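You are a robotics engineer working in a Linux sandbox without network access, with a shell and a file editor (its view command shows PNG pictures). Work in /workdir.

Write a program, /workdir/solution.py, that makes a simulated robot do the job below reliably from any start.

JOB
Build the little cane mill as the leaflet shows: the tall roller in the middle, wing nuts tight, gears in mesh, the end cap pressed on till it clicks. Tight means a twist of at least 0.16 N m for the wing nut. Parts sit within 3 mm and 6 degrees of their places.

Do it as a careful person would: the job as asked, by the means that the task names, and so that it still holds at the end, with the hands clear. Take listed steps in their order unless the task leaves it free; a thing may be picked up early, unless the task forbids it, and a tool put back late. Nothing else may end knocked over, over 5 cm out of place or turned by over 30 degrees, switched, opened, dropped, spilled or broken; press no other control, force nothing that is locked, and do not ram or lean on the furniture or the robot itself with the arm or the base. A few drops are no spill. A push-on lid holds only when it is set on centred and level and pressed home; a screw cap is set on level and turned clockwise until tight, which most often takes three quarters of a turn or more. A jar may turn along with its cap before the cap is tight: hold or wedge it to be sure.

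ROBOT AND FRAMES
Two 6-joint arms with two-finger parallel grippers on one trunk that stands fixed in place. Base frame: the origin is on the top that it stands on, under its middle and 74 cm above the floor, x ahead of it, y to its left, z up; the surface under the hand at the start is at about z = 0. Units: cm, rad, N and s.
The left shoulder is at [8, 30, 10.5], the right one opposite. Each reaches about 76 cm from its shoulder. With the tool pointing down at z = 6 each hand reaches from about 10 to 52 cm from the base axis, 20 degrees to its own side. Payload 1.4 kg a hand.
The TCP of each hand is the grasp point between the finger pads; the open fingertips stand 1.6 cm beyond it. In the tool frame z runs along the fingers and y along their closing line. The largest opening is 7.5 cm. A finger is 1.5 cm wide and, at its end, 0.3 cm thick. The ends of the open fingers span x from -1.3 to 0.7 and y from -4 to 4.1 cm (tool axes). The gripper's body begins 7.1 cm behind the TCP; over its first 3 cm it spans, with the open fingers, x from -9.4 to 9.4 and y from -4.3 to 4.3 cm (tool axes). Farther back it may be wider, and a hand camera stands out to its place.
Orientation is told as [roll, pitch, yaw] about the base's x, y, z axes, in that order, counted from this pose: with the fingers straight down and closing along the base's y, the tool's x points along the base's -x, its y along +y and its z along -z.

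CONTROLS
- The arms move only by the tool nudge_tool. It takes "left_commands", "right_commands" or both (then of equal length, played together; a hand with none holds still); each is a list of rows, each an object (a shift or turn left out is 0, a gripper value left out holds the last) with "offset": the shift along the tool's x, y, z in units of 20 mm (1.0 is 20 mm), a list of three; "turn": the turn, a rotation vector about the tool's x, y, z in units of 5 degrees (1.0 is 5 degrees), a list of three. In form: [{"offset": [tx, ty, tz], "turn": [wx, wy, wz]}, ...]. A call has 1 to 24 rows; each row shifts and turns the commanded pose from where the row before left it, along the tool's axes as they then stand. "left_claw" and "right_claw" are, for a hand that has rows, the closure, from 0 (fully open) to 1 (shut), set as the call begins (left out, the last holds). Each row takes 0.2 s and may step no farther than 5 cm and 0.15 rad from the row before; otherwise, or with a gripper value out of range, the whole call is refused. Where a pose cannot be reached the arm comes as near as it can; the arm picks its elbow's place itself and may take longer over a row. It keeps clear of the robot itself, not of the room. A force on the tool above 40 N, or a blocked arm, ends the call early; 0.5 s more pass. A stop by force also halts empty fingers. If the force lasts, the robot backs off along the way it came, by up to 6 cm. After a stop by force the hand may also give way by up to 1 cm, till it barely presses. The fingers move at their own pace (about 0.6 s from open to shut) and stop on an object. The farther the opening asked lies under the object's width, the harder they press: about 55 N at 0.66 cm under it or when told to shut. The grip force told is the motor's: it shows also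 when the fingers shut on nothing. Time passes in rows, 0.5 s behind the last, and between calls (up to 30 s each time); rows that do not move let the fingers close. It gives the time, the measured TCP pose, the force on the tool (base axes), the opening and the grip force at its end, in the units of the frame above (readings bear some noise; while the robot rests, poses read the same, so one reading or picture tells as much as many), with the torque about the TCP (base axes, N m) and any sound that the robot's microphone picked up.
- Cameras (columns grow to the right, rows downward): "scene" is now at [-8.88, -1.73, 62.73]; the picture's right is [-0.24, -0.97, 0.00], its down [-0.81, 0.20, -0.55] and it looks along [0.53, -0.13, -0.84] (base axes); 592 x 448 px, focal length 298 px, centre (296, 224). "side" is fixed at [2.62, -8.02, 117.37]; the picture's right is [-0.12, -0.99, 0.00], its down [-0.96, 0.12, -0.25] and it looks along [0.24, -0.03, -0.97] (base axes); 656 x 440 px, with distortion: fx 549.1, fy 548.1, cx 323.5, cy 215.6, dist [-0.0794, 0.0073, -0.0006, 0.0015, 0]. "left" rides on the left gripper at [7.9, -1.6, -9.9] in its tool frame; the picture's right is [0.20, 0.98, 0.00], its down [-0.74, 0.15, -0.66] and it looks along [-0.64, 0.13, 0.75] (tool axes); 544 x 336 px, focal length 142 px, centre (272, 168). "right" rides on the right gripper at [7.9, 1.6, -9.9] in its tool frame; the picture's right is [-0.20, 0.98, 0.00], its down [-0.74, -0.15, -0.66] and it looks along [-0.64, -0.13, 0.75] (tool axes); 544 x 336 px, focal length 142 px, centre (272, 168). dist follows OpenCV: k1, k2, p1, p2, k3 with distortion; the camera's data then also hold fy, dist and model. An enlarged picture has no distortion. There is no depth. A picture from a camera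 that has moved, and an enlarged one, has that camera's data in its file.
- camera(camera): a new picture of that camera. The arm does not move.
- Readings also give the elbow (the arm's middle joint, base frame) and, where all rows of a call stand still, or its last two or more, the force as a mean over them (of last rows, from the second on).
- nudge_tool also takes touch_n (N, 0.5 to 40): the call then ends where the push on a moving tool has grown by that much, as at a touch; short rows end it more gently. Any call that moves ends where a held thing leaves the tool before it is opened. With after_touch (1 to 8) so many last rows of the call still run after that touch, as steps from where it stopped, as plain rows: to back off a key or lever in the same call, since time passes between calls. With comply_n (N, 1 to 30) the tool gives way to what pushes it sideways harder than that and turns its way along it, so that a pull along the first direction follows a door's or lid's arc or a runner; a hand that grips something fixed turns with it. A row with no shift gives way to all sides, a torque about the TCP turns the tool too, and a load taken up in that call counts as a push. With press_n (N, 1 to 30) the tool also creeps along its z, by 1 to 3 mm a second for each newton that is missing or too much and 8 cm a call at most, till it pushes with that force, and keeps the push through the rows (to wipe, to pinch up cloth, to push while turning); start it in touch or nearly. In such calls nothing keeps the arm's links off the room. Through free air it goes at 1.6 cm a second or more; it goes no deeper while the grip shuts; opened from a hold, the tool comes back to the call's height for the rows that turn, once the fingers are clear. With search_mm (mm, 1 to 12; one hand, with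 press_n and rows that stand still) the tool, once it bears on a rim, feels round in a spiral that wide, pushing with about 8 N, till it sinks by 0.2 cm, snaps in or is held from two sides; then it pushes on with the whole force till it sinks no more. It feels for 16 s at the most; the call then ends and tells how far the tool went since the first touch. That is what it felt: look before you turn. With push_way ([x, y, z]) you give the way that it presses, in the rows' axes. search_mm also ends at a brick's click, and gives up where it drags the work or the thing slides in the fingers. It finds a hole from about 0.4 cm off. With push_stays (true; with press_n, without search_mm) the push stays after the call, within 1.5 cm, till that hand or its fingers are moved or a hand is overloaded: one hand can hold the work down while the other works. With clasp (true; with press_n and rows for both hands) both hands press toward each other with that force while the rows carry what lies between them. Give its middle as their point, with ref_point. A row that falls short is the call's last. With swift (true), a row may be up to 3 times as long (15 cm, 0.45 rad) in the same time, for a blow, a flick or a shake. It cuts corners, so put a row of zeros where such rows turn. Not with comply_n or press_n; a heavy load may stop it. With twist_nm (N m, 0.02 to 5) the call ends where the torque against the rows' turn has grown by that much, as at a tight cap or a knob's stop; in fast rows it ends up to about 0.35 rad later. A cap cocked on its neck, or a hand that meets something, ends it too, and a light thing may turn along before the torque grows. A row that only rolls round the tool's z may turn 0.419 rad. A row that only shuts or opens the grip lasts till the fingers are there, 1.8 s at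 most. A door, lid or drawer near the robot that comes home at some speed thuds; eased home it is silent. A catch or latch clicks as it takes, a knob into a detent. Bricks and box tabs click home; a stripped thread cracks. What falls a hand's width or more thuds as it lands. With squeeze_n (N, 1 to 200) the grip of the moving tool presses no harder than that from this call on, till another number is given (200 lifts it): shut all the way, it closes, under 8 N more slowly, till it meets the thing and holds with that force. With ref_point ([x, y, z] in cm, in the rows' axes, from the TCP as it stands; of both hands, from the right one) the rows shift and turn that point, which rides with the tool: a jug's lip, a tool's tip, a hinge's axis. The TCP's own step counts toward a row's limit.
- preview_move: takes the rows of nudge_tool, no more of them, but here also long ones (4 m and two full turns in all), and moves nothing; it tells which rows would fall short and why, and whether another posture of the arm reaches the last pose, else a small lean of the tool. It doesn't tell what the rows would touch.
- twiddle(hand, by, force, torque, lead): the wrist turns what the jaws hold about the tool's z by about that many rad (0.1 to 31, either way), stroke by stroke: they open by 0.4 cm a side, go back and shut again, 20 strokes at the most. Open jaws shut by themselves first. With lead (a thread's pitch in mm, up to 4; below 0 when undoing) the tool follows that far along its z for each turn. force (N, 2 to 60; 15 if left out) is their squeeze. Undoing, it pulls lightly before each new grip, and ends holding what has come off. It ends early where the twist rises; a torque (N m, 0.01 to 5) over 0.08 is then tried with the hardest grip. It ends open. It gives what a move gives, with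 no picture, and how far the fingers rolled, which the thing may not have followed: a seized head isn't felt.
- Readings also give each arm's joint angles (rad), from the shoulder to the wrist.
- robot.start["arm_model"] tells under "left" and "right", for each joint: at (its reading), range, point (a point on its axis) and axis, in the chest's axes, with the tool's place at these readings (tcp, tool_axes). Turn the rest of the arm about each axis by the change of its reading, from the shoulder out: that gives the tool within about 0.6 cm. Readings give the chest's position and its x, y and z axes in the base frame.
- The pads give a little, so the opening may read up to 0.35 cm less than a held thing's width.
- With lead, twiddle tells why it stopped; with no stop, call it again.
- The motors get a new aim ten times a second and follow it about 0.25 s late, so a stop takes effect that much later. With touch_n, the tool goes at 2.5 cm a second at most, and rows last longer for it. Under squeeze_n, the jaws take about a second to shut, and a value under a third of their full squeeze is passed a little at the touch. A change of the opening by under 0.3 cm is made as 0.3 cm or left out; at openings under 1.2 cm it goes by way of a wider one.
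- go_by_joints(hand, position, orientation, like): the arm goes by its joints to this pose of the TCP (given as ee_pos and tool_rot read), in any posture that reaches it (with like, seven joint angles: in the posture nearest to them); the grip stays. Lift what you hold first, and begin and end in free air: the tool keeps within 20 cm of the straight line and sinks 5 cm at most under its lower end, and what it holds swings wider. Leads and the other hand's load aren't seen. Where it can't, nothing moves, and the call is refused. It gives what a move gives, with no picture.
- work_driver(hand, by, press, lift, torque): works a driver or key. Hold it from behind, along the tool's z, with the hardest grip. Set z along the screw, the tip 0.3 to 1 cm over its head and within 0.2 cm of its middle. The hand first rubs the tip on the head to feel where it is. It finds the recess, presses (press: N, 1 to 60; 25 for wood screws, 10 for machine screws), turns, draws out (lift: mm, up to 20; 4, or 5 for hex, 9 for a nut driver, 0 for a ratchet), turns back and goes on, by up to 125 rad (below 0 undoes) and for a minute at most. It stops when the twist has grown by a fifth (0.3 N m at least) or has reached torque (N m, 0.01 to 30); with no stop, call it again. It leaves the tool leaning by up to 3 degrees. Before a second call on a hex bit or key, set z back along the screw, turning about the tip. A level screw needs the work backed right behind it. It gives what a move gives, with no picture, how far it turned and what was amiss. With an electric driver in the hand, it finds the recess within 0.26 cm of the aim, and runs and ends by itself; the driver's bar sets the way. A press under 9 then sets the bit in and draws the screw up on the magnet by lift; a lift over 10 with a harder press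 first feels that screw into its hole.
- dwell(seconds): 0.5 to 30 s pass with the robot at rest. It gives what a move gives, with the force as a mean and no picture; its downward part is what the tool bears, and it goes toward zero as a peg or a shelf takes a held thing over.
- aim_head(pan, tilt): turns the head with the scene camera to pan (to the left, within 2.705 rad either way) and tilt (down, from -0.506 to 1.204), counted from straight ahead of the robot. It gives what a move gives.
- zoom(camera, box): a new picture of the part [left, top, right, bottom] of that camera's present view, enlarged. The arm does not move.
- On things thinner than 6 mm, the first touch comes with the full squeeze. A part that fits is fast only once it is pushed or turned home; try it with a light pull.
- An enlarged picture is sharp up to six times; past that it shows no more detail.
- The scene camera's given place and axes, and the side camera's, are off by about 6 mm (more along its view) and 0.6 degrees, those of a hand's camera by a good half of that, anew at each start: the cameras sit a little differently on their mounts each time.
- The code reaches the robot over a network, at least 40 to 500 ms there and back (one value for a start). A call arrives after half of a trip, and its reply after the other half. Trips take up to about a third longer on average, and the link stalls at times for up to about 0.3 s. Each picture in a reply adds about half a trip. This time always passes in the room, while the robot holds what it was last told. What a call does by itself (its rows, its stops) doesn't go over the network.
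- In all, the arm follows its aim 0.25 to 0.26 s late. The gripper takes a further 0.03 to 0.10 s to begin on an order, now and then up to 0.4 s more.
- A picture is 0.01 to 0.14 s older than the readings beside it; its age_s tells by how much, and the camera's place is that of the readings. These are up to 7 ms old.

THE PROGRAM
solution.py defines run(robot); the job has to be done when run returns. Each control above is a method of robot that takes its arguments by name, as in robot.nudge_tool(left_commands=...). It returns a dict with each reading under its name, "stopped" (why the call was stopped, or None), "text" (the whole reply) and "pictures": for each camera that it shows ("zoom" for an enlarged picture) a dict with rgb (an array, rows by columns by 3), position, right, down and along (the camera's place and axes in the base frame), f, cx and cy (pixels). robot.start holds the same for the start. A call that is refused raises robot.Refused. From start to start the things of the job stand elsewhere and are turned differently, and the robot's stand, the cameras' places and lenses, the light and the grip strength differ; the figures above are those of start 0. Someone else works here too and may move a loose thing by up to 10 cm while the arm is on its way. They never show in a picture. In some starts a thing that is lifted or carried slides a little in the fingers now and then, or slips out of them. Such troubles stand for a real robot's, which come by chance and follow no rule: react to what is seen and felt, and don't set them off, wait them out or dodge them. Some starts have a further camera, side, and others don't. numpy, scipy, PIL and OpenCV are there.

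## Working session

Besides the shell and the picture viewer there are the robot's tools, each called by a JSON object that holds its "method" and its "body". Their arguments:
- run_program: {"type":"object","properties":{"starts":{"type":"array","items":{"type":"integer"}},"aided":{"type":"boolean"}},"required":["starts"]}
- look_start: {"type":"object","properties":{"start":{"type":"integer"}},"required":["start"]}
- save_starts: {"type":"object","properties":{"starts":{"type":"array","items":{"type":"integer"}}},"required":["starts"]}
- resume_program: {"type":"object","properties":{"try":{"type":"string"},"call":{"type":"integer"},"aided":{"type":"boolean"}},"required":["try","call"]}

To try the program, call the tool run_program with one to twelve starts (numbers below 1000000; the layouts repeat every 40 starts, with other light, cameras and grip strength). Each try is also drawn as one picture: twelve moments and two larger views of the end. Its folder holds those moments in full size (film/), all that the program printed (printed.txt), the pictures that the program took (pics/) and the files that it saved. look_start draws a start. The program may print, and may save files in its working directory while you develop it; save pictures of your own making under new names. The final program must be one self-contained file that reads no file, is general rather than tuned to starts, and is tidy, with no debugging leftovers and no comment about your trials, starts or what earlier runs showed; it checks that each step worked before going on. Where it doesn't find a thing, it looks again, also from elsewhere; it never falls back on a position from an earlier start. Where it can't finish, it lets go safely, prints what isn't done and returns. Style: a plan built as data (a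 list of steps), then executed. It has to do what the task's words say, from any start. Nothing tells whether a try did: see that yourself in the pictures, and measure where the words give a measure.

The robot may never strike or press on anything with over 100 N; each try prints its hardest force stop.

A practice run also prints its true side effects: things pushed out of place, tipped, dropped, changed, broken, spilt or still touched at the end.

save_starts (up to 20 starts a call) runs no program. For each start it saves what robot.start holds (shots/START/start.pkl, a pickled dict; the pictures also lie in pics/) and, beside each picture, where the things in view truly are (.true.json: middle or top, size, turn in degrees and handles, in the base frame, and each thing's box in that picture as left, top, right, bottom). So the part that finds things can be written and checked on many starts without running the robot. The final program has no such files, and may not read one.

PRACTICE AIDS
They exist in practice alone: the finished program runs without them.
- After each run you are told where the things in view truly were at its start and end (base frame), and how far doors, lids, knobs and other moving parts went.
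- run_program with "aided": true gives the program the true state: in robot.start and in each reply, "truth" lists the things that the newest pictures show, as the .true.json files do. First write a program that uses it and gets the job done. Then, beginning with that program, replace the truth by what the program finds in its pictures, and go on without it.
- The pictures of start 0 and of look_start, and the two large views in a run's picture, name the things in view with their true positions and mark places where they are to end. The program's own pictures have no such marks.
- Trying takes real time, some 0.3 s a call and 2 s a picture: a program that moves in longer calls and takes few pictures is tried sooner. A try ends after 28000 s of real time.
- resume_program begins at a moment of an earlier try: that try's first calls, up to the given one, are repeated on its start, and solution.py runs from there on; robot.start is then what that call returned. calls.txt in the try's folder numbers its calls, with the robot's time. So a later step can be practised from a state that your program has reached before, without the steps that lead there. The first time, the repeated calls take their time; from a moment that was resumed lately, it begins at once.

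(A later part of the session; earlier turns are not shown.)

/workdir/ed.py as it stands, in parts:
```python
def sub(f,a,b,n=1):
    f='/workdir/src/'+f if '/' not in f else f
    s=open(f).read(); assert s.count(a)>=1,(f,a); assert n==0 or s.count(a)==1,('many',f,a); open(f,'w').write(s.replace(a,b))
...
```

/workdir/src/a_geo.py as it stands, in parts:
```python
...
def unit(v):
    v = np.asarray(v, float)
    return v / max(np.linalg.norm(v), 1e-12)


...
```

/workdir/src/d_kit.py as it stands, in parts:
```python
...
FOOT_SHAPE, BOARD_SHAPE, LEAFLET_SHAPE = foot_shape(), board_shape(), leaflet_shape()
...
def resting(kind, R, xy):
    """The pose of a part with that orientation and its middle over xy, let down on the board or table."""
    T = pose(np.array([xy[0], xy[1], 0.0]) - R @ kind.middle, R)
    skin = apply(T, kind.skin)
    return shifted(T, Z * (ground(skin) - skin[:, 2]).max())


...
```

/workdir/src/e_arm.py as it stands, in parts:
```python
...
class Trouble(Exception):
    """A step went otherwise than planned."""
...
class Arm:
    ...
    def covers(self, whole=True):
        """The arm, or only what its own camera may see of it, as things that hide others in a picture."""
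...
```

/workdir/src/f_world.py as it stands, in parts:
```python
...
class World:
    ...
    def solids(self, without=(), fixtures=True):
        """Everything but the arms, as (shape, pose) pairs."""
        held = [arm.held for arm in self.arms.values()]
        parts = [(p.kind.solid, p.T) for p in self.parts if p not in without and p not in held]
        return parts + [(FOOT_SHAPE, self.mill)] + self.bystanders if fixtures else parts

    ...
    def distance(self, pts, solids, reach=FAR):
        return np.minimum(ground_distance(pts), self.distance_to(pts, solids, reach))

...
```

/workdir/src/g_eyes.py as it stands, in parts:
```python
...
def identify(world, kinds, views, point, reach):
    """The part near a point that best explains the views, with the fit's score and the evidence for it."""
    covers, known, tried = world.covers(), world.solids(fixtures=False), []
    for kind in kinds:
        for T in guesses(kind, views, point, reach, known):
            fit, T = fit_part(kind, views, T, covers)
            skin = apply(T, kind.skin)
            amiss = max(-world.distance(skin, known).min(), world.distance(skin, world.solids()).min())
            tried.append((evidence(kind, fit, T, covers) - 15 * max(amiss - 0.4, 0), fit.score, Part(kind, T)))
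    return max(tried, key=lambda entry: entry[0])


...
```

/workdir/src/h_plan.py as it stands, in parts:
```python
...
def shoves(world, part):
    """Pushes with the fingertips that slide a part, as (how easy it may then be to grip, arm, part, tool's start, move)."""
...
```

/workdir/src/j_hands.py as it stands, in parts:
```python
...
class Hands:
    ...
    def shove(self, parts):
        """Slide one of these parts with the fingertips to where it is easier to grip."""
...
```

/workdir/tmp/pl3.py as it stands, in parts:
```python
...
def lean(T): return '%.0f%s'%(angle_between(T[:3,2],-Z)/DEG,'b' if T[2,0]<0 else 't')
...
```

```bash
cd /workdir && cat src/j_hands.py
```

```text
# ---------------------------------------------------------------- picking up and putting down

CLEAR, FAINT = 0.33, 0.24
LOOKOUTS = np.array([(x, y, 0.0) for x in (-14, 14) for y in (-36, -14, 14, 36)])
PARKED = {"left": [(1.9, -0.1, 1.75, 0.95, 0, 0), (1.0, -0.5, 1.2, 1.2, 0, 0)],
          "right": [(-2.35, 0.2, 1.55, 0.9, 0, 0), (-1.2, -0.5, 1.2, 1.2, 0, 0)]}


class Hands:
    """What the arms can do with any part."""

    def __init__(self, robot):
        self.link, self.world = Link(robot), World()
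        self.world.arms = {side: Arm(self.link, side) for side in ("left", "right")}
        self.eyes = Eyes(self.link, self.world)

    # ---- getting about

    def clear_the_view(self):
        """Raise both hands from where they start and swing them aside."""
        for arm in self.world.arms.values():
            T = arm.tool
            outward = unit((T[:3, 3] - ARM_BASE[arm.side]) * (1, 1, 0))
            arm.glide(shifted(turned(T, cross(outward, Z) * 25 * DEG, T[:3, 3]), Z * 10), step=3.0)
            arm.follow([arm.q, np.array(PARKED[arm.side][0])])

    def park(self, arm, which=0):
        goal = np.array(PARKED[arm.side][which])
        if abs(arm.q - goal).max() > 0.1:
            arm.follow(self.world.find_path(arm, goal))
            arm.bias = np.eye(4)

    def reopen(self, arm, opening):
        """Set the empty fingers; where they might touch something meanwhile, first go part of the way to the parking place."""
        def room(q):
            return np.min([self.world.arm_clearance(arm, q, between) for between in np.linspace(arm.opening, opening, 4)], 0)

        if abs(opening - arm.opening) < 0.15:
            return
        if room(arm.q[None])[0] < 0.6:
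            path = self.world.find_path(arm, np.array(PARKED[arm.side][0]))
            for i, leg in enumerate(np.linspace(path[:-1], path[1:], 40, axis=1)):
                clear = leg[room(leg) > 1.2]
                if len(clear):
                    arm.follow(path[:i + 1] + [clear[0]])
                    break
        arm.set_opening(opening)

    def travel(self, arm, T, opening=None):
        for other in self.world.arms.values():
            if other is not arm and not other.held:
                self.park(other)
        if opening:
            self.reopen(arm, opening)
        if gap(arm.tool, T)[0] > 8:
            arm.bias = np.eye(4)
        q, room = arm.joints(T)
        if room < 0:
            raise Trouble(f"the {arm.side} arm doesn't reach there")
        arm.follow(self.world.find_path(arm, q), 0.7 if arm.held else 1.0)
        arm.settle(T, 0.25, 1)

    # ---- looking

    def scenery(self, point, without=()):
        """The shapes by which a hand near this point tells where it is."""
        if abs(point[1]) > HOLDERS[0][1] - 2:
            return [self.world.board]
        return [(FOOT_SHAPE, self.world.mill)] + [(p.detail or p.kind.shape, p.T) for p in self.world.seated() if p not in without]

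    def viewpoints(self, arm, point):
        """Postures in which the hand's camera has a point before it, and the room round the arm in each."""
        q = np.random.default_rng(2).uniform([-2.2, -0.6, 0.6, -0.3, -0.8, -1.7], [2.2, 1.3, 2.4, 1.4, 0.8, 1.7], (45000, 6))
        tools = arm.tool_at(q)
        seen = np.linalg.inv(tools @ arm.mount)[:, :3] @ np.r_[point, 1]
        far = np.linalg.norm(seen, axis=1)
        good = (far > 20) & (far < 36) & (abs(seen[:, 0]) < 0.7 * seen[:, 2]) & (tools[:, 2, 2] < -0.45)
        q = q[good & (seen[:, 1] < -0.05 * seen[:, 2]) & (seen[:, 1] > -0.75 * seen[:, 2])][:600]
        return q, self.world.arm_clearance(arm, q, OPEN, reach=9.0) if len(q) else np.zeros(0)

    def look_down_on(self, point):
        """Take a hand to where its camera has a steep, clear view of a point. Returns that arm, or None."""
        options = []
        for arm in self.world.arms.values():
            q, gaps = self.viewpoints(arm, point)
            q = q[(gaps > 4) & (arm.tool_at(q)[:, 2, 3] > 17)]
            for posture, eye in zip(q, arm.camera_at(q)[:, :3, 3]):
                options.append((unit(eye - point)[2] - 0.01 * np.linalg.norm(eye - point), arm, posture))
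        if not options:
            return None
        _, arm, posture = max(options, key=lambda option: option[0])
        self.travel(arm, arm.tool_at(posture))
        return arm

    def look_past_arms(self, parkings):
        for which in parkings:
            if self.world.missing():
                for arm in self.world.arms.values():
                    self.park(arm, which)
                self.eyes.survey(self.eyes.tiles(), self.eyes.shoot_fixed)

    def look_closely(self, kinds):
        """Look for the missing parts of these kinds with the hands' cameras: where they may be, then all round."""
        eyes, world = self.eyes, self.world
        for lead in world.open_leads(kinds)[:5]:
            arm = self.look_down_on(lead.middle) if world.missing([lead.kind]) else None
            if arm:
                eyes.name_part(next(group for group in SEARCHES if lead.kind in group), eyes.close_ups(arm), lead.middle)
        for point in [part.middle * (1, 1, 0) for part in world.lost[-1:]] + list(LOOKOUTS):
            arm = self.look_down_on(point) if world.missing(kinds) else None
            if arm:
                eyes.survey([eyes.shoot(arm.side, point, 38.0)], eyes.close_ups(arm))
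        for lead in world.open_leads(kinds):
            if world.missing([lead.kind]):
                world.parts.append(lead)
        world.leads = []

    def locate_camera(self, arm, view, q, spread):
        wrist, covers = arm.chain(q)[0][4], self.world.solids(fixtures=False)
        camera = Unknown(arm.camera_at(q), spread, 3.3 * spread, about=wrist)
        fit = Fit([Sighting(view, shape, [T], [camera], covers) for shape, T in ((FOOT_SHAPE, self.world.mill), (BOARD_SHAPE, np.eye(4)))],
                  [camera]).hunt((1.0, 0.5, 0.2, 0.05, 0.0, 0.0), round(3 + 6 * spread))
        say("cal", arm.side, np.round(fit.support, 2), fit.counts, camera.T[:3, 3] - camera.guess[:3, 3], "%.2f" % (gap(camera.T, camera.guess)[1] / DEG))  # DEV
        show("cal", fit)  # DEV
        return Sight(view, q, camera.T, wrist, fit.doubt(camera), fit.score * (fit.counts[0] > 150))

    def reconcile(self, arm, sights):
        """Fit each view anew, starting from what the others tell. Returns the sights that agree."""
        for i, sight in enumerate(sights):
            arm.learn([other for other in sights if other is not sight and other.score > CLEAR])
            sights[i] = max(sight, self.locate_camera(arm, sight.view, sight.q, 0.5), key=lambda one: one.score)
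        clear = [sight for sight in sights if sight.score > CLEAR]
        say("misfits", arm.learn(clear))  # DEV
        return [sight for sight, misfit in zip(clear, arm.learn(clear)) if misfit < 2.5]

    def calibrate(self, arm):
        """Look at the mill from several postures, to learn where the hand truly is."""
        q, gaps = self.viewpoints(arm, 3.0 * Z)
        sights, good = [], []
        while len(good) < 6 and len(sights) < 12:
            spread = [1.3, 0.9, 0.7, 0.6, 0.5, 0.5][len(good)]
            choice = q[gaps >= min(3.0 + 4.0 * spread, np.sort(gaps)[-12])]
            novelty = [np.linalg.norm((choice - sight.q) * [2, 1.5, 1.5, 1.5, 1.5, 0.7], axis=1) for sight in sights]
            merit = np.min(novelty, 0) if sights else -np.linalg.norm(choice - np.median(choice, 0), axis=1)
            self.travel(arm, arm.tool_at(choice[merit.argmax()]))
            sights.append(self.locate_camera(arm, self.eyes.shoot(arm.side, 3.0 * Z, 30.0), arm.q, spread))
            good = [sight for sight in sights if sight.score > CLEAR]
            if len(good) >= 6:
                good = self.reconcile(arm, sights)
            if good:
                arm.learn(good)
        say("errors", arm.errors / ERROR_SIZES)  # DEV
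        if len(good) < 4:
            raise Trouble(f"the {arm.side} hand's camera doesn't make out the mill")

    def sight_loose(self, arm, part):
        """Look at a part from over it, and put right both its pose and the hand's. Returns whether it lies as was thought."""
        kind, world = part.kind, self.world
        covers, size = world.covers([part]), 2 * min(kind.shape.radius, 6.5) + 3
        near, far = self.eyes.shoot(arm.side, part.middle, size), self.eyes.shoot_fixed(part.middle, 2 * kind.shape.radius + 4)
        place = Unknown(part.T, 0.15, min(3.0, 10 / kind.shape.radius), about=part.middle)
        tool, cameras = Unknown(arm.tool, 0.3, 0.4), [Unknown(view.C, 0.05, 0.001) for view in far]
        close = Sighting(near, kind.shape, [place], [tool, arm.mount], covers)
        distant = [Sighting(view, kind.shape, [place], [camera], covers) for view, camera in zip(far, cameras)]
        Fit(distant, [place]).run((1.0, 0.2, 0.0))
        Fit([close], [tool]).hunt((1.3, 0.6, 0.2, 0.0), 4, 0.5)
        fit = Fit([close] + distant, [place, tool] + cameras).run((0.3, 0.1, 0.0, 0.0))
        say("sight", kind.name, np.round(fit.support, 2), fit.counts, "part", place.T[:3, 3] - part.T[:3, 3], "tool", tool.T[:3, 3] - arm.tool[:3, 3])  # DEV
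        show("sight", fit)  # DEV
        if fit.score > CLEAR and gap(tool.T, arm.tool)[0] < 1.0:
            part.T = place.T
            arm.seen_at(tool.T)
            return True
        self.find_again(arm, part)
        world.parts[-1].misses = part.misses + ((arm.side, arm.tool),)
        return False

    def find_again(self, arm, part):
        self.world.lose(part)
        if not self.eyes.name_part([part.kind], self.eyes.close_ups(arm), part.middle):
            raise Trouble(f"the {part.kind.name} is no longer where it was")

    def fit_scene(self, arm, views, part, place, at_mill, loose=(), doubt=1.0, least=CLEAR):
        """Fit a part's place (in the hand if it is held), at the mill also the hand's pose and those of the parts
        that sit loosely there. Returns how well the hand's camera sees the part, and how well it or else the fixed
        cameras see where the hand is."""
        tool, covers = Unknown(arm.tool, 0.25 * doubt, 0.4 * doubt), self.world.covers([part])
        links, solid = ([tool, place], arm.tool @ place.T) if part is arm.held else ([place], place.T)
        fixed = {view: Unknown(view.C, 0.1 if at_mill else 0.04, 0.001) for view in views if view.camera != arm.side}
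        eyes = {view: [fixed[view]] if view in fixed else [tool, arm.mount] for view in views}
        wobbly = [Unknown(p.seat, 0.03, [0.7, 0.7, 2.0]) for p in loose]
        scenery = [(shape, T, T) for shape, T in self.scenery(solid[:3, 3], [part, *loose])]
        scenery += [(p.detail or p.kind.shape, p.T, unknown) for p, unknown in zip(loose, wobbly)]
        around = [Sighting(view, shape, [link], eyes[view], [c for c in covers if c[1] is not T] + [(part.kind.solid, solid)], 300)
                  for view in views for shape, T, link in scenery if at_mill]
        around = [s for s in around if len(s.trace()[1]) > 15]
        itself = [Sighting(view, part.kind.shape, links, eyes[view], covers) for view in views]
        for group, unknown in ((around, tool), (itself, place)):
            if any(s.view not in fixed for s in group):
                Fit([s for s in group if s.view not in fixed], [unknown]).hunt((1.0, 0.4, 0.1, 0.0), 4, 0.4)
        blind = at_mill and sum(len(s.trace()[1]) for s in around if s.view not in fixed) < 120
        fit = Fit(itself + around, [tool, place, *fixed.values(), *wobbly]).run((0.5, 0.15, 0.0, 0.0)[1 - blind:])
        seen = [fit.score_of([s for s in group if s.view not in fixed]) for group in (itself, around)]
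        if blind:
            seen[1] = min(fit.score_of([s for s in group if s.view in fixed]) for group in (itself, around))
        say("held" if part is arm.held else "seen", part.kind.name, np.round(seen, 2), np.round(fit.support[:len(itself)], 2), fit.counts[:len(itself)], "place", (place.T @ pose(part.kind.middle) - place.guess @ pose(part.kind.middle))[:3, 3], rotvec(inv(place.guess) @ place.T) / DEG, "tool", tool.T[:3, 3] - arm.tool[:3, 3], "%.1f" % (gap(tool.T, arm.tool)[1] / DEG))  # DEV
        show("held", fit)  # DEV
        if seen[1] > least:
            arm.seen_at(tool.T)
            for p, unknown in zip(loose, wobbly):
                p.T = unknown.T
        return seen

    def sight_held(self, arm, at_mill=False, loose=(), doubt=1.0):
        """Look at the held part, to put right how it lies in the hand."""
        self.check_grip(arm)
        part, kind = arm.held, arm.held.kind
        T, size = arm.tool @ arm.in_hand, min(kind.shape.radius, 6.0)
        end, middle = T[:3, 3], apply(T, kind.middle)
        spans = [(end, 6.0), ((end + middle) / 2, 12 + 2 * size)] if at_mill else [(middle, 2 * size + 3)]
        views = [self.eyes.shoot(arm.side, *span) for span in spans] + self.eyes.shoot_fixed(middle, 2 * kind.shape.radius + 8)
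        tries = [(doubt, 0, CLEAR), (2.0, 0, CLEAR), (4.0, 0, CLEAR)] + [(2.0, pivot, CLEAR + 0.05) for pivot in (18, -18, 36, -36, 54, -54)]
        for wider, pivot, least in tries + [(doubt, 0, FAINT)]:
            grip = Unknown(turned(arm.in_hand, Y * pivot * DEG, 0.5 * Z), 0.15 * wider, 3.0 * wider, about=0.5 * Z)
            seen = self.fit_scene(arm, views, part, grip, at_mill, loose, min(wider, 2.5), least)
            if min(seen[:1 + at_mill]) > least:
                arm.in_hand = grip.T
                part.T = arm.tool @ arm.in_hand
                return
        raise Trouble(f"the {kind.name} in the hand can't be made out")

    def sight_seated(self, arm, part, turn=2.0):
        """Look at a part in the mill. Returns its pose as seen, or None."""
        size = part.kind.shape.radius
        views = [self.eyes.shoot(arm.side, part.middle, 2 * min(size, 6.0) + 8)] + self.eyes.shoot_fixed(part.middle, 2 * size + 8)
        for wider in (1.0, 3.0):
            place = Unknown(part.T, 0.12 * wider, [1.5 * wider, 1.5 * wider, turn * wider], about=part.middle)
            if self.fit_scene(arm, views, part, place, True, doubt=min(wider, 2.0))[0] > CLEAR:
                return place.T
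        return None

    # ---- taking and letting go

    def widest(self, arm, T, width, part):
        """How far the fingers can open round a part, with the tool at T."""
        q = arm.joints(np.array([T, T @ pose(-Z * APPROACH / 2)]))[0]
        openings = [min(OPEN, round(width + play, 1)) for play in (1.8, 1.4, 1.0, LEAST_PLAY)]
        gaps = [self.world.arm_clearance(arm, q, opening, [part], reach=0.5).min() for opening in openings]
        return next(opening for opening, room in zip(openings, gaps) if room > min(0.3, gaps[-1] - 0.03))

    def pick_up(self, route):
        """Grip and lift a part. Returns False where the grip has to be chosen anew."""
        arm, part = route.arm, route.part
        part.T = route.start
        opening = self.widest(arm, part.T @ route.grip, route.width, part)
        self.travel(arm, part.T @ route.grip @ pose(-Z * APPROACH), opening)
        if not self.sight_loose(arm, part):
            return False
        T = part.T @ route.grip
        if self.world.arm_clearance(arm, arm.joints(T[None])[0], opening, [part])[0] < -0.12:
            return False
        arm.glide(T @ pose(-Z * 2.5))
        arm.settle(T @ pose(-Z * 2.5), 0.1, 2)
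        reply = arm.glide(T, step=0.6, touch_n=12)
        arm.settle(T, 0.08, 2)
        if part.kind is NUT and abs(part.tilt - 90 * DEG) < 15 * DEG:
            arm.reach(shifted(T, -Z * (self.world.clearance(T[None], hand_balls(arm.side, opening), [])[0] + 0.15)), step=0.3)
        say("at grip", reply["stopped"], (inv(T) @ arm.tool)[:3, 3], "open %.2f/%.2f" % (arm.opening, opening), reply[arm.side + "_ft_force"])  # DEV
        reply = arm.set_opening(0.0)
        say("gripped %.2f of %.2f" % (arm.opening, route.width), reply[arm.side + "_gripper_force"], reply[arm.side + "_ft_force"])  # DEV
        on_corners = part.kind is GEAR and arm.opening > HUB_FLATS + 0.17
        if on_corners or not -0.45 < arm.opening - route.width < 0.25:
            arm.set_opening(opening)
            arm.glide(T @ pose(-Z * APPROACH))
            if on_corners:
                part.T = part.T @ spin(30 * DEG)
                return False
            part.misses += ((arm.side, T),)
            raise Trouble(f"the grip on the {part.kind.name} missed")
        arm.held, arm.in_hand, arm.held_width, part.home = part, inv(route.grip), arm.opening, part.T
        T, arm.sent = arm.tool, arm.read()
        reply = arm.reach(T, shifted(T, Z * 1.0), shifted(T, Z * 3.2), step=0.7)
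        say("lifted", reply[arm.side + "_ft_force"], "%.2f" % arm.opening, arm.tool[:3, 3] - T[:3, 3], (arm.q - arm.joints(shifted(T, Z * 3.2))[0]) / DEG)  # DEV
        arm.settle(shifted(T, Z * 3.2), 0.3, 2)
        self.check_grip(arm)
        return True

    def shove(self, parts):
        """Slide one of these parts with the fingertips to where it is easier to grip."""
        options = [option for part in parts if part.kind.shape.radius < 4.5 for option in shoves(self.world, part)]
        if not options:
            raise Trouble(f"no {parts[0].kind.name} is within reach")
        _, arm, part, start, move = max(options, key=lambda option: option[0])
        say("shove", arm.side, part.middle, move, "lean %.0f" % (angle_between(start[:3, 2], -Z) / DEG), ["%.1f" % o[0] for o in options])  # DEV
        before = part.middle
        self.travel(arm, shifted(start, 3 * Z), SHOVE_OPENING)
        if self.sight_loose(arm, part):
            start = shifted(start, (part.middle - before) * (1, 1, 0))
            arm.glide(start, step=0.6, touch_n=12)
            arm.settle(start, 0.1, 2)
            arm.glide(shifted(start, move), step=0.4, touch_n=15)
            way, T = unit(move), arm.tool
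            part.T = shifted(part.T, way * max((T - start)[:3, 3] @ way - 0.8, 0))
            arm.glide(shifted(T, -0.7 * way), shifted(T, 3 * Z - 0.7 * way), step=0.6)
            self.find_again(arm, part)

    def check_grip(self, arm):
        if arm.opening < arm.held_width - 0.25:
            part, arm.held = arm.held, None
            part.T = arm.tool @ arm.in_hand
            self.world.lose(part)
            raise Trouble(f"the {part.kind.name} slipped out of the fingers")

    def carry(self, route):
        """Bring the held part over the next spot of its route. Returns that spot and the part's pose there."""
        arm = route.arm
        self.sight_held(arm)
        for _ in range(3):
            grip = arm.in_hand
            spot, T = route.next_spot(inv(grip))
            self.travel(arm, station(T, *spot.way[-1]) @ inv(grip))
            self.sight_held(arm)
            if alike(grip, arm.in_hand):
                return spot, T
        raise Trouble(f"the {route.part.kind.name} keeps shifting in the fingers")

    def let_go(self, arm):
        part, T = arm.held, arm.tool
        part.T, arm.held = T @ arm.in_hand, None
        arm.reach(T, step=0.6)
        arm.set_opening(self.widest(arm, T, arm.held_width + 0.15, part))
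        say("opened", (inv(T) @ arm.tool)[:3, 3], rotvec(inv(T) @ arm.tool) / DEG)  # DEV
        arm.glide(T @ pose(-Z * APPROACH), step=1.0)

    def move_part(self, arm, T):
        A = arm.tool @ arm.in_hand
        shares = np.linspace(0, 1, 2 + int(gap(A, T)[1] / 0.1))[1:]
        arm.glide(*[blend(A, T, s) @ inv(arm.in_hand) for s in shares], step=0.6)
        arm.settle(T @ inv(arm.in_hand), 0.08, 2)
        arm.held.T = arm.tool @ arm.in_hand

    def line_up(self, arm, seat, entry, aside=0.0, loose=(), aim=None):
        """Bring the held part straight over a seat, till its end is about to enter. Returns the seat as it was seen."""
        kind = arm.held.kind
        for look in range(6):
            self.sight_held(arm, True, loose, 1.0 if look == 0 else 0.5)
            T, seat = arm.held.T, aim() if aim else seat
            if kind.turns == 24:
                seat = seat @ spin(rotvec(inv(seat) @ T)[2])
            off, allowed = inv(shifted(seat, aside)) @ T, 0.11 + 0.02 * look
            say("  off", off[:3, 3] - Z * entry, rotvec(off) / DEG)  # DEV
            tilt, turn = angle_between(off[:3, 2], Z), abs(rotvec(off)[2])
            true = tilt < min(1.5 * DEG, allowed / kind.shape.half[:2].max()) and turn < (allowed / 12 if kind is BRIDGE else 3 * DEG)
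            if math.hypot(*off[:2, 3]) < allowed and true and off[2, 3] < entry + 0.55:
                break
            if math.hypot(*off[:2, 3]) > 2.5 or tilt > 14 * DEG:
                raise Trouble(f"the {kind.name} has shifted in the fingers")
            self.move_part(arm, shifted(seat, aside + Z * (entry + 0.3)))
        return seat

    def height_over(self, arm, seat):
        arm.held.T = arm.tool @ arm.in_hand
        return arm.held.T[2, 3] - seat[2, 3]

    def lower(self, arm, seat, ledges=(), most=12.0, twist=0.0, firm=3.0):
        """Let the held part down till it bears on something with the most force allowed, or lightly on its seat.
        Returns how far short of the seat it stays."""
        height, force, arm.sent = self.height_over(arm, seat), 0.0, arm.aim(arm.q)
        for _ in range(40):
            stride = 0.15 if force else min([1.2] + [max(height - ledge + 0.35, 0.5) for ledge in ledges if height > ledge - 0.2])
            goal = shifted(seat, Z * max(height - stride, -0.1))
            turns = np.array([1, -1, 0]) * twist * min(4 * force / most, 3) if force and twist and height > 0.3 else (0,)
            reply = arm.reach(*[goal @ spin(turn) @ inv(arm.in_hand) for turn in turns], force=force, step=0.4)
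            asked, before, height = height - goal[2, 3] + seat[2, 3], height, self.height_over(arm, seat)
            say("   down %.0f" % force, arm.held.T[:3, 3] - seat[:3, 3], rotvec(arm.held.T @ inv(seat)) / DEG, reply[arm.side + "_ft_force"], extra(reply))  # DEV
            self.check_grip(arm)
            if height < -0.2 or height < 0.25 and force >= firm or force >= most and before - height < 0.1:
                break
            if height < 0.15 or before - height < max(0.55 * asked, 0.1):
                force += 3.0
            elif before - height > 0.3:
                force = 0.0
        return height

    def put_in(self, arm, seat, ledges, loose=(), aim=None, **how):
        """Line the held part up and lower it into its seat; where it catches, lift it and try a little aside."""
        for attempt in range(6):
            aside = 0.17 * (attempt > 1) * rot(Z * attempt * 2.4) @ X
            seen = self.line_up(arm, seat, ledges[0], aside, loose, aim)
            checkpoint(self, "lined", arm.side, seen, ledges)  # DEV
            if self.lower(arm, shifted(seen, aside), ledges, **how) < 0.3:
                return seen
            arm.reach(shifted(arm.tool, Z * (ledges[0] + 0.8 - self.height_over(arm, seat))), step=0.5)
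        raise Trouble(f"the {arm.held.kind.name} doesn't go in")

    def set_down(self, arm, spot, T):
        """Let the held part go at a spot on its way."""
        part = arm.held
        if spot.socket:
            self.put_in(arm, T, (2.0,))
        else:
            self.lower(arm, T, most=3.0)
        self.let_go(arm)
        part.T = spot.rest.T

    def rise(self, arm):
        """Draw the hand and what it holds straight up, out of whatever it is in."""
        for _ in range(8):
            goal = shifted(arm.tool, Z * 1.6)
            q, room = arm.joints(goal)
            if room < 0 or body_clearance(arm.side, q[None], arm.opening)[0] < arm.caution:
                return
            if self.world.arm_clearance(arm, arm.q[None], arm.opening, load=self.world.load_of(arm))[0] > 0.4:
                return
            arm.glide(goal, step=0.6)
```

```bash
cd /workdir && cat src/k_build.py harness.py
```

```text
# ---------------------------------------------------------------- building the mill

ATTEMPTS = 6


def arc(start, end, step):
    """Angles from start to end, closer together at both ends."""
    count = math.ceil(abs(end - start) / step) + 1
    speed = np.minimum(np.minimum(np.arange(count) + 1, np.arange(count, 0, -1)) / 2, 1)
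    return start + (end - start) * np.cumsum(speed) / speed.sum()


def sits_right(T, seat):
    return gap(T, seat)[0] < 0.45 and angle_between(T[:3, 2], Z) < 7 * DEG


class Builder(Hands):
    """The skills that the plan's steps name."""

    def seat_of(self, step):
        return self.world.mill @ pose(step.seat, rot(Z * step.heading * DEG))

    def fetch(self, step, goals):
        """Get a part for the step into a hand, gripped so that it can go to one of the goals, and bring it over that."""
        for _ in range(12):
            parts = self.world.loose(step.kind)
            if not parts:
                raise Trouble(f"no {step.kind.name} is in sight")
            in_the_way = [p for p in parts if np.linalg.norm(p.T[:2, 3] - goals[0].T[:2, 3]) < 2.0]
            route = (cheapest(Route(self.world, part, goals) for part in in_the_way or parts)
                     or cheapest(route for part in parts for route in clearing_routes(self.world, part)))
            if route: say("route", step.name, route.arm.side, "%.1f" % route.cost, route.part.middle, "tilt %.0f" % (route.part.tilt / DEG), "w %.2f" % route.width, "lean %.0f" % (angle_between((route.start @ route.grip)[:3, 2], -Z) / DEG), route.grip[:3, 3])  # DEV
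            if not route:
                self.shove(parts)
            elif self.pick_up(route):
                if in_the_way:
                    self.rise(route.arm)
                spot, T = self.carry(route)
                if spot in goals:
                    checkpoint(self, "over", step, route.arm.side, spot, T)  # DEV
                    return route.arm, spot, T
                self.set_down(route.arm, spot, T)
        raise Trouble(f"the {step.kind.name} can't be gripped the right way")

    def leave(self, arm, seat):
        """Let the held part go in its seat, and see that it sits there."""
        part = arm.held
        self.let_go(arm)
        part.T = seat
        seen = self.sight_seated(arm, part)
        say("TRUE", truths(part.kind.name.split()[-1]))  # DEV
        if seen is not None and not sits_right(seen, seat):
            part.T = seen
            raise Trouble(f"the {part.kind.name} doesn't sit right")
        part.T = part.seat = seat if seen is None else seat @ spin(rotvec(inv(seat) @ seen)[2])

    def set_on(self, step, most):
        """Fetch a round part and lower it into its seat. Returns the arm, which still holds it, and the seat."""
        top = step.ledges[0] + HOVER
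        arm, _, seat = self.fetch(step, [Spot(self.seat_of(step), 24, ((0, 0), (top / 2, 0), (top, 0)), socket=True)])
        return arm, self.put_in(arm, seat, step.ledges, most=most)

    def slip_on(self, step):
        self.leave(*self.set_on(step, step.push))

    def press_on(self, step):
        """Set the cap on and press ever harder till it clicks."""
        clicks = self.link.clicks
        arm, seat = self.set_on(step, 6.0)
        for force in np.arange(6.0, step.push + 1, 3.0):
            if self.link.clicks == clicks:
                reply = arm.reach(shifted(seat, -0.2 * Z) @ inv(arm.in_hand), force=force, step=0.3)
                say("   press %.0f" % force, self.height_over(arm, seat), reply[arm.side + "_ft_force"], extra(reply))  # DEV
        if self.link.clicks == clicks:
            raise Trouble("the end cap doesn't click")
        self.leave(arm, seat)

    def over_shaft(self, seat, roller, height):
        """The seat, moved to where the roller's shaft is seen at that height."""
        along = height - roller.seat[2, 3]
        return lambda: shifted(seat, (apply(roller.T, Z * along) - seat[:3, 3]) * (1, 1, 0))

    def lay_bridge(self, step):
        """Thread the bridge on the tall shaft, then on the other shafts and the studs."""
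        pause, top = 3.7, step.ledges[0] + HOVER
        arm, spot, seat = self.fetch(step, [
            Spot(self.seat_of(step), 2, ((0, 0), (pause, 0), (pause, turn * DEG), (top, turn * DEG)), socket=True, cost=abs(turn) / 30)
            for turn in range(-60, 61, 15)])
        rollers, halfway = self.world.seated(KING_ROLLER, SIDE_ROLLER), station(seat, *spot.way[-2])
        on_king = self.over_shaft(halfway, self.world.seated_at(seat, KING_ROLLER), 15.5)
        self.put_in(arm, halfway, np.subtract(step.ledges[:2], pause), rollers, on_king, firm=0.0)
        self.leave(arm, self.put_in(arm, seat, step.ledges[2:], rollers, twist=0.5 * DEG))

    def screw_on(self, step):
        """Set a wing nut on its stud's thread and give it a first turn."""
        half = 30 * DEG
        way = ((0, -half), (0, half), (step.ledges[0] + HOVER, half))
        arm, _, thread = self.fetch(step, [Spot(self.seat_of(step), 24, way, socket=True)])
        self.put_in(arm, thread @ spin(half), step.ledges)
        arm.reach(*[thread @ spin(turn) @ inv(arm.in_hand) for turn in arc(half, -half, 0.1)], force=3.0)
        self.leave(arm, thread @ spin(-half))

    def tighten(self, step):
        """Turn a wing nut down stroke by stroke, gripping two flats of its body or the tips of its wings."""
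        seat = self.seat_of(step)
        nut = self.world.seated_at(seat, NUT)
        arm, grip, first, last = widest_sweep(self.world, seat, nut)
        height, wings = nut.T[2, 3] - seat[2, 3], heading((inv(seat) @ nut.T)[:3, 0])

        def at(bearing):
            return station(seat, max(height, 0.0), bearing) @ grip

        def bearing_now():
            middle = (first + last) / 2
            return middle + wrap(heading((inv(seat) @ arm.tool @ inv(grip))[:3, 0]) - middle)

        def next_grip():
            return max((first - (first - wings - offset * DEG) % math.pi, offset * DEG) for offset in (22.5, 90, -22.5))

        self.travel(arm, shifted(at(next_grip()[0]), 1.2 * Z), NUT_OPENING)
        seen = self.sight_seated(arm, nut, 6.0)
        if seen is not None:
            wings = heading((inv(seat) @ seen)[:3, 0])
        for stroke in range(36):
            start, offset = next_grip()
            arm.sweep([at(bearing) for bearing in arc(bearing_now(), start, 0.3)], NUT_OPENING, swift=True)
            arm.settle(at(start), 0.2, 1)
            reply = arm.sweep([at(bearing) for bearing in arc(start, last, 0.3 if height > 0.1 else 0.16)], 0.0, swift=True, twist_nm=0.25)
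            if arm.opening < 1.2:
                raise Trouble("the fingers missed the wing nut")
            while (reply["stopped"] or reply[arm.side + "_torque"][2] > 0.22) and bearing_now() > last:
                say("  stop", extra(reply), reply[arm.side + "_torque"], "%.0f" % (bearing_now() / DEG))  # DEV
                reply = arm.glide(at(bearing_now() - 6 * DEG))
                if reply[arm.side + "_torque"][2] > TIGHT:
                    break
            height -= (start - bearing_now()) * THREAD_PITCH / (2 * math.pi)
            wings = bearing_now() - offset
            nut.T = nut.seat = station(seat, max(height, 0.0), wings)
            say("stroke %.0f..%.0f w %.2f h %.2f" % (start / DEG, bearing_now() / DEG, arm.opening, height), reply[arm.side + "_torque"], extra(reply))  # DEV
            if reply[arm.side + "_torque"][2] > TIGHT:
                arm.glide(arm.tool)
                arm.set_opening(NUT_OPENING)
                arm.glide(shifted(arm.tool, Z * 1.6))
                nut.T = nut.seat = station(seat, 0.0, wings)
                seen = self.sight_seated(arm, nut, 6.0)
                say("TRUE", truths("nut"))  # DEV
                if seen is not None and seen[2, 3] > seat[2, 3] + 0.3:
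                    raise Trouble("the wing nut is stuck short of the bridge")
                nut.tight = True
                return
        raise Trouble("the wing nut doesn't get tight")

    def key_on(self, step):
        """Slide a gear or the crank on the flats of its shaft, and turn it to its heading before any teeth meet."""
        seat, top = self.seat_of(step), step.ledges[0] + HOVER
        roller = self.world.seated_at(seat, KING_ROLLER, SIDE_ROLLER)
        for arm in self.world.arms.values():
            self.park(arm)
        roller.detail = SHAFT_SHAPES[roller.kind.name]
        flats = self.eyes.find_turn(roller, roller.detail, 60) + (30 * DEG if step.kind is CRANK else 0)
        turn, pause = wrap(flats - step.heading * DEG, 60 * DEG), 0.0
        if roller.kind is SIDE_ROLLER:
            neighbour = self.eyes.find_turn(self.world.seated_at(self.world.mill, GEAR), GEAR.shape, 30)
            meshing, pause = wrap(turn + neighbour, 30 * DEG), step.ledges[1]
            seat, turn = seat @ spin(turn - meshing), meshing
        way = ((0, 0), (pause, -HEX_PLAY), (pause, HEX_PLAY), (pause, turn), (top, turn - 0.2), (top, turn + 0.2), (top, turn))
        sixths = range(-2, 4) if step.kind is CRANK else [0]
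        goals = [Spot(seat @ spin(k * 60 * DEG), step.kind.turns, way, socket=True, cost=12.0 * (k != 0)) for k in sixths]
        arm, _, seat = self.fetch(step, goals)
        ledges = [ledge - pause for ledge in step.ledges if ledge > pause]
        aim = self.over_shaft(station(seat, pause, turn), roller, seat[2, 3] + step.ledges[0])
        entered = self.put_in(arm, aim(), ledges, [roller], aim, most=step.push, twist=9 * DEG, firm=0.0)
        seat = pose([*entered[:2, 3], seat[2, 3]], seat[:3, :3])
        beyond = -math.copysign(HEX_PLAY, turn)
        arm.reach(*[station(seat, pause + 0.1, angle) @ inv(arm.in_hand) for angle in (*arc(turn, beyond, 0.1), beyond / 2, 0.0)])
        outward = 0.02 * (seat - self.world.mill)[:3, 3] * (1, 1, 0)
        if self.lower(arm, shifted(seat, outward), step.ledges, step.push, twist=5 * DEG) > 0.3:
            raise Trouble(f"the {step.kind.name} doesn't go down")
        roller.T = roller.seat = roller.seat @ spin(-turn)
        roller.detail = None
        self.leave(arm, seat)

    # ---- keeping track

    def get_ready(self):
        self.clear_the_view()
        self.eyes.find_mill()
        tiles = self.eyes.tiles()
        self.eyes.find_bystanders(tiles)
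        self.eyes.survey(tiles, self.eyes.shoot_fixed)
        self.look_past_arms([1])
        checkpoint(self, "surveyed")  # DEV
        for arm in self.world.arms.values():
            self.calibrate(arm)
        self.look_closely(KINDS)
        self.eyes.sort_rollers()

    def free_hands(self):
        """Put down what the hands hold, and take them out of the way."""
        for arm in self.world.arms.values():
            if not arm.held and arm.opening < NUT_OPENING - 0.5 and self.world.arm_clearance(arm, arm.q[None], NUT_OPENING)[0] > 0:
                arm.set_opening(NUT_OPENING)
            self.rise(arm)
            if arm.held:
                self.put_aside(arm)
        for arm in self.world.arms.values():
            self.park(arm)

    def put_aside(self, arm):
        """Lay the held part down in a free place, or else back where it was taken from."""
        home = Spot(arm.held.home, 1, cost=1.0)
        spots, home.rest = way_stations(self.world, arm.held) + [home], home
        spot, T = best_spot(self.world, arm, arm.held, inv(arm.in_hand), arm.held_width, spots, np.zeros(len(spots))) or (home, home.T)
        self.travel(arm, station(T, *spot.way[-1]) @ inv(arm.in_hand))
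        self.set_down(arm, spot, T)

    def check_work(self, spread=0.3):
        """See that the mill holds all that has been put in. A part that two looks don't find there is lost."""
        for part in self.eyes.check_mill(spread):
            arm = self.look_down_on(part.middle)
            if arm and self.eyes.is_absent(part, self.eyes.close_ups(arm)(part.middle, 2 * part.kind.shape.radius + 6)):
                self.world.lose(part)
                raise Trouble(f"the {part.kind.name} is no longer in its place")

    def look_in_seat(self, step):
        """A part that got out of the fingers over its seat may be on its way in, or in it."""
        seat, world = self.seat_of(step), self.world
        lost = [p for p in world.lost if p.kind is step.kind and np.linalg.norm((p.T - seat)[:2, 3]) < 3]
        arm = self.look_down_on(seat[:3, 3]) if lost and world.missing([step.kind]) else None
        if arm:
            views, turn = self.eyes.close_ups(arm)(seat[:3, 3], 2 * step.kind.shape.radius + 8), rotvec(inv(seat) @ lost[-1].T)[2]
            fits = [fit_part(step.kind, views, station(seat, height, turn + more * DEG), world.covers())
                    for height in (0, *step.ledges) for more in (0, -15, 15, -35, 35)]
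            fit, T = max(fits, key=lambda pair: pair[0].score)
            say("in seat? %.2f" % fit.score, (inv(seat) @ T)[:3, 3], rotvec(inv(seat) @ T) / DEG)  # DEV
            if fit.score > CLEAR + 0.05:
                world.parts.append(Part(step.kind, T, T if sits_right(T, seat) else None))

    def take_stock(self, step):
        self.check_work(1.0)
        self.eyes.check_parts()
        self.look_in_seat(step)
        self.look_past_arms([0, 1])
        self.look_closely([step.kind])
        self.eyes.sort_rollers()

    def is_done(self, step):
        """Whether the step's seat is filled, and, for a nut that is to be tightened, whether that was felt."""
        there = [p for p in self.world.seated(step.kind) if np.linalg.norm((p.seat - self.seat_of(step))[:2, 3]) < 1.5]
        return bool(there) and (step.skill != "tighten" or there[0].tight)

    def to_do(self):
        return [step for step in PLAN if not self.is_done(step)]

    def is_open(self, step):
        """Whether nothing that is built in stands over the step's seat."""
        seat = self.seat_of(step)[:3, 3]
        over = [(p.kind.solid, p.T) for p in self.world.seated() if p.seat[2, 3] > seat[2] + 0.1 and p.kind is not step.kind]
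        return World.distance_to(seat + np.outer(np.arange(0, 18, 0.5), Z), over).min() > 0.3

    def work(self):
        """Do the plan's steps in their order. Where one goes wrong, clear up, look again and go on from there."""
        failures, shaken, step = dict.fromkeys(PLAN, 0), False, PLAN[0]
        while shaken or self.to_do():
            step = (self.to_do() or [step])[0]
            checkpoint(self, "step", step)  # DEV
            if not self.is_open(step):
                raise Trouble(f"the way to the {step.kind.name}'s seat is closed")
            try:
                if shaken:
                    self.free_hands()
                    self.take_stock(step)
                else:
                    getattr(self, step.skill)(step)
                    self.check_work()
                shaken = False
            except Exception as mishap:
                say("TROUBLE", mishap, "" if isinstance(mishap, Trouble) else traceback.format_exc())  # DEV
                failures[step], shaken = failures[step] + 1, True
                if failures[step] == ATTEMPTS:
                    raise

    def withdraw(self):
        """End with empty hands, clear of the work."""
        try:
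            self.free_hands()
        except Exception:
            for arm in self.world.arms.values():
                arm.set_opening(OPEN)


def run(robot):
    builder = Builder(robot)
    try:
        builder.get_ready()
        builder.work()
        print("The mill is built.")
    except Exception as mishap:
        say("GAVE UP", traceback.format_exc())  # DEV
        print(f"Stopped: {mishap}. Not done: {'; '.join(step.name for step in builder.to_do())}.")
    builder.withdraw()

# ======== dev harness
import os, pickle, sys, time, traceback, io
np.set_printoptions(precision=2, suppress=True, linewidth=200)
_D = dict(n=0, t0=time.time(), img=0, robot=None)
def say(*a):
    with open('log.txt', 'a') as f: print('%4d %4.0f' % (_D['n'], time.time() - _D['t0']), *a, file=f)
def show(tag, fit):
    os.makedirs('dbg', exist_ok=True); views = []
    for s in fit.sightings:
        if s.view not in views: views.append(s.view)
    ims = []
    for v in views:
        im = v.rgb[..., ::-1].copy()
        for s in fit.sightings:
            if s.view is v:
                for p in s.trace()[1]: cv2.circle(im, tuple((p * 16).astype(int)), 9, (0, 255, 0), -1, cv2.LINE_AA, 4)
        ims.append(cv2.copyMakeBorder(im, 0, 448 - im.shape[0], 0, 0, 0))
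    cv2.imwrite('dbg/%04d_%s.jpg' % (_D['n'], tag), np.hstack(ims), [1, 90])
_NAMED = lambda: {**{'K' + k.name: k for k in KINDS}, **{'S' + s.name: s for s in PLAN}, **{n: v for n, v in globals().items() if n.endswith('_SHAPE') or isinstance(v, type) and v.__module__ == Shape.__module__}}
class _P(pickle.Pickler):
    def persistent_id(s, o):
        if isinstance(o, _Robot): return 'robot'
        return s.names.get(id(o))
class _U(pickle.Unpickler):
    def persistent_load(s, n): return _D['robot'] if n == 'robot' else _NAMED()[n]
def checkpoint(b, tag, *args):
    os.makedirs('ck', exist_ok=True)
    with open('ck/%04d.pkl' % _D['n'], 'wb') as f:
        p = _P(f); p.names = {id(v): n for n, v in _NAMED().items()}; p.dump((b, tag, args, None))
    say('CK', tag, *[a.name for a in args if isinstance(a, Step)])
def restore(path):
    b, tag, args, parts = _U(open(path, 'rb')).load()
    b.link.clicks = getattr(b.link, 'clicks', 0); b.link.last = _D['robot'].start; _D['n'] = int(os.path.basename(path)[:4])
    for a in b.world.arms.values(): a.caution = getattr(a, 'caution', 0.0)
    return b, args
def extra(r): return ' / '.join(l for l in r['text'].splitlines() if not l.startswith(('time_s', 'left_', 'right_', 'chest', 'head', 'left joints', 'right joints')))[:500]
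def truths(*names):
    if not _D['robot'].start.get('truth'): return ''
    r = _D['robot'].camera(camera='scene')
    return [(t['centre'], t['yaw'], t['tilt']) for t in r.get('truth', []) if any(n in t['name'] for n in names)]
def snap(b, tag, camera, point, height):
    os.makedirs('dbg', exist_ok=True); cv2.imwrite('dbg/%04d_%s.jpg' % (_D['n'], tag), b.eyes.shoot(camera, np.array(point, float), height).rgb[..., ::-1])
class _Robot:
    def __init__(s, r): s.r, s.start, s.Refused = r, r.start, r.Refused
    def __getattr__(s, name):
        f = getattr(s.r, name)
        def call(**k):
            r = f(**k); _D['n'] += 1; _D['last'] = r
            if r.get('truth'): _D['truth'] = r['truth']
            if name not in ('zoom', 'camera'):
                with open('moves.txt', 'a') as o: print(_D['n'], name, {a: (len(v) if 'commands' in a else v) for a, v in k.items()}, '|', extra(r), file=o)
            return r
        return call
_run = run
def run(robot):
    _D['robot'] = robot = _Robot(robot); _D['t0'] = time.time()
    try: experiment(robot)
    except Exception: say(traceback.format_exc())
    say('END')
def experiment(robot): _run(robot)
def go_on(b): b.work(); b.withdraw()
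```

```bash
cd /workdir && cat ed.py tmp/off.py tmp/pl3.py exp/x.py | head -150; cat lg.sh; cat build.py
```

```text
def sub(f,a,b,n=1):
    f='/workdir/src/'+f if '/' not in f else f
    s=open(f).read(); assert s.count(a)>=1,(f,a); assert n==0 or s.count(a)==1,('many',f,a); open(f,'w').write(s.replace(a,b))
def between(f,a,b,new):
    f='/workdir/src/'+f if '/' not in f else f
    s=open(f).read(); i=s.index(a); j=s.index(b,i) if b else len(s); open(f,'w').write(s[:i]+new+s[j:])
# load the dev build offline and restore a checkpoint without a robot
import sys,os,pickle
sys.path.insert(0,'/workdir')
import glob
exec(compile(''.join(open(f).read() for f in sorted(glob.glob('/workdir/src/*.py')))+open('/workdir/harness.py').read(),'sol','exec'))
say=lambda *a: print(*a)
def peek(path):
    _D['robot']=None
    b, tag, args, parts = _U(open(path,'rb')).load()
    b.world.board=b.world.bystanders[0]; b.world.leads=getattr(b.world,"leads",[])
    for a in b.world.arms.values(): a.caution=getattr(a,'caution',0.0)
    return b,args
# plan all steps offline on stored worlds: files as arguments
exec(open('tmp/off.py').read())
say=checkpoint=lambda *a:None
class Done(Exception): pass
def lean(T): return '%.0f%s'%(angle_between(T[:3,2],-Z)/DEG,'b' if T[2,0]<0 else 't')
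def mock(b,out):
    w=b.world
    def pick_up(route):
        arm,p=route.arm,route.part; p.T=route.start; arm.held,arm.in_hand,arm.held_width=p,inv(route.grip),route.width; p.home=p.T
        out.append('%s:%s%.1f t%.0f w%.1f %s'%(p.kind.name,arm.side[0],route.cost,p.tilt/DEG,route.width,lean(route.start@route.grip))); b.worst=max(b.worst,route.cost); return True
    def set_down(arm,spot,T): arm.held.T=spot.rest.T; arm.held=None; out.append('>%s%s%s'%(lean(T@inv(arm.in_hand)),'H' if spot.socket else '',spot.rest.T[:2,3].round(0)))
    def put_in(arm,seat,*a,**k):
        out.append('>'+lean(seat@inv(arm.in_hand))); arm.held.T=arm.held.seat=b.seat_of(b.step); arm.held=None; raise Done
    b.pick_up,b.set_down,b.put_in=pick_up,set_down,put_in
    for n in ('travel','sight_held','check_grip','rise','park'): setattr(b,n,lambda *a,**k:None)
    b.eyes.find_turn=lambda part,shape,period: 0.0 if part.kind is GEAR else 0.4
def plan(f):
    b,_=peek(f); w=b.world; out=[]; mock(b,out); t=time.time(); lines=[]
    for step in PLAN:
        b.step=step; b.worst=0; del out[:]
        if step.skill=='tighten': continue
        if not w.loose(step.kind): w.parts.append(Part(step.kind,b.seat_of(step),b.seat_of(step))); continue
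        try: getattr(b,step.skill)(step)
        except Done: pass
        except Trouble as e:
            p=w.loose(step.kind)[0]; out.append('FAIL %s %s'%(e,[(q.middle.round(1),round(q.tilt/DEG)) for q in w.loose(step.kind)])); p.T=p.seat=b.seat_of(step); b.worst=99
            for a in w.arms.values(): a.held=None
        if b.worst>4.5 or len(out)>2: lines.append('   '+step.name+': '+' '.join(out))
    print(f,inv(w.stand[0][1])[:2,3].round(0),'%.0fs'%(time.time()-t),*lines,sep='\n' if 0 else ' \n'[:1]) if not lines else print(f,inv(w.stand[0][1])[:2,3].round(0),'%.0fs\n'%(time.time()-t)+'\n'.join(lines),flush=True)
if __name__=='__main__':
    for f in sys.argv[1:]: plan(f)
def experiment(robot):
    b = Hands(robot); b.clear_the_view()
    out = []; rng = np.random.default_rng(5)
    side = 'right'; arm = b.world.arms[side]
    for opening in (0.5, 2.4, 4.8, 6.0, 7.5):
        arm.set_opening(opening); arm.set_opening(opening); q0 = arm.q; n = len(out)
        while len(out) < n + 260:
            a = rng.uniform(-1.5, 1.5); u = np.array([math.cos(a), math.sin(a), 0])
            R = rot(rng.normal(0, .33, 3) * (1, 1, 0)) @ rot(Z * rng.uniform(-4, 4)) @ TOOL_DOWN
            z = rng.uniform(1.6, 8.0)
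            Ts = np.array([pose(ARM_BASE[side] * (1, 1, 0) + u * r + Z * z, R) for r in np.r_[22, 19, np.arange(17, 6, -0.7)]])
            Q, room = joints_for(side, Ts); k = np.argmax(np.r_[room, -1] < 0.03)
            if k < 9 or R[2, 2] > -0.5: continue
            Q = Q[:k]; mid = np.array([Q[0, 0], 0, 1.3, .5, 0, 0])
            if body_clearance(side, Q).min() > 1.5: continue
            Q = np.vstack([np.linspace(q0, mid, 5)[1:], np.linspace(mid, Q[0], 3)[1:-1], Q])
            try: r = robot.preview_move(**{side + '_commands': rows_through([arm.read(), *chain(side, Q)[2]])})
            except robot.Refused as e: r = dict(text='REFUSED ' + str(e))
            out.append((side, Q, r['text'], arm.opening))
    pickle.dump(out, open('self.pkl', 'wb'))
#!/bin/bash
# lg.sh run [from] [all]
d=$(ls -d /workdir/runs/$1* | tail -1)
if [ -n "$3" ]; then f='^ *File\|^    [ a-z~^]'; else f='^ *File\|^    [ a-z~^]\| held \| sight \| cal \|settled\|lifted\| CK over\| CK lined'; fi
awk -v n=${2:-0} '$1+0>=n || $1+0==0' $d/log.txt | grep -v "$f" | cut -c1-${W:-260}
import glob,sys,re
src=''.join(open(f).read() for f in sorted(glob.glob('/workdir/src/*.py')))
if sys.argv[1]=='final': src=''.join(l for l in src.splitlines(True) if not l.rstrip().endswith('# DEV'))
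else:
    src+=open('/workdir/harness.py').read()
    if len(sys.argv)>2: src+=open(sys.argv[2]).read()
open('/workdir/solution.py','w').write(src); compile(src,'s','exec'); print(len(src.splitlines()),'lines')
import symtable, builtins
top = symtable.symtable(src, 's', 'exec'); known = {s.get_name() for s in top.get_symbols() if s.is_assigned() or s.is_imported() or s.is_namespace()} | set(dir(builtins))
used = set()
def walk(t):
    for s in t.get_symbols():
        if s.is_referenced() and (s.is_global() or t is top):
            used.add(s.get_name())
            if s.get_name() not in known: print('UNDEFINED', s.get_name(), 'in', t.get_name())
    for c in t.get_children(): walk(c)
walk(top)
attrs = set(re.findall(r'def (\w+)', src)) | set(re.findall(r'self\.(\w+)[^=\n]*=', src)) | set(re.findall(r', self\.(\w+)', src)) | set(re.findall(r'^    (\w+): ', src, re.M))
for n in sorted(set(re.findall(r'\b(?:self|arm|world|eyes|part|step|route|kind|spot)\.(\w+)', src)) - attrs): print('ATTR?', n)
if sys.argv[1] == 'final':
    print('unused:', sorted(n for n in known - set(dir(builtins)) - used), [n for n in re.findall(r'    def (\w+)', src) if len(re.findall(r'\b' + n + r'\b', src)) < 2])
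```

```bash
cd /workdir && export OMP_NUM_THREADS=1 OPENBLAS_NUM_THREADS=1 && python3 - <<'E'
from ed import *
sub('g_eyes.py',"""    covers, known, tried = world.covers(), world.solids(fixtures=False), []
""","""    covers, known, tried = world.covers(), world.solids(fixtures=False), []
    rigid = known + [solid for solid in world.bystanders if solid[0] is LEAFLET_SHAPE]
""")
sub('g_eyes.py',"amiss = max(-world.distance(skin, known).min(),","amiss = max(-world.distance(skin, rigid).min(),")
sub('/workdir/tmp/pl3.py',"""    for n in ('travel','sight_held','check_grip','rise','park')""","""    def shove(parts):
        options = [o for part in parts if part.kind.shape.radius < 4.5 for o in shoves(w, part)]
        if not options: raise Trouble('no shove')
        e, arm, part, start, move = max(options, key=lambda o: o[0]); out.append('SHOVE %s %s e%.1f %s of %d'%(arm.side[0], move.round(1), e, lean(start), len(options)))
        part.T = resting(part.kind, part.T[:3,:3], part.middle + move - 0.8*unit(move))
    b.shove=shove
    for n in ('travel','sight_held','check_grip','rise','park')""")
E
ls tmp/worlds | head -50; ls runs/042_start135/ck | tail -5; time python3 tmp/pl3.py runs/042_start135/ck/0696.pkl
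```

```text
106.pkl
110.pkl
117.pkl
44.pkl
45.pkl
46.pkl
51.pkl
53.pkl
56.pkl
58.pkl
65.pkl
74.pkl
78.pkl
80.pkl
81.pkl
82.pkl
83.pkl
89.pkl
0696.pkl
0698.pkl
0718.pkl
0734.pkl
0750.pkl
runs/042_start135/ck/0696.pkl [ 32. -12.] 37s
   start the right wing nut: wing nut:r13.6 t90 w4.0 15b >37t[-8. 20.] wing nut:r2.3 t0 w4.2 20b >20b
real	0m37.879s
user	0m37.456s
sys	0m0.250s
```

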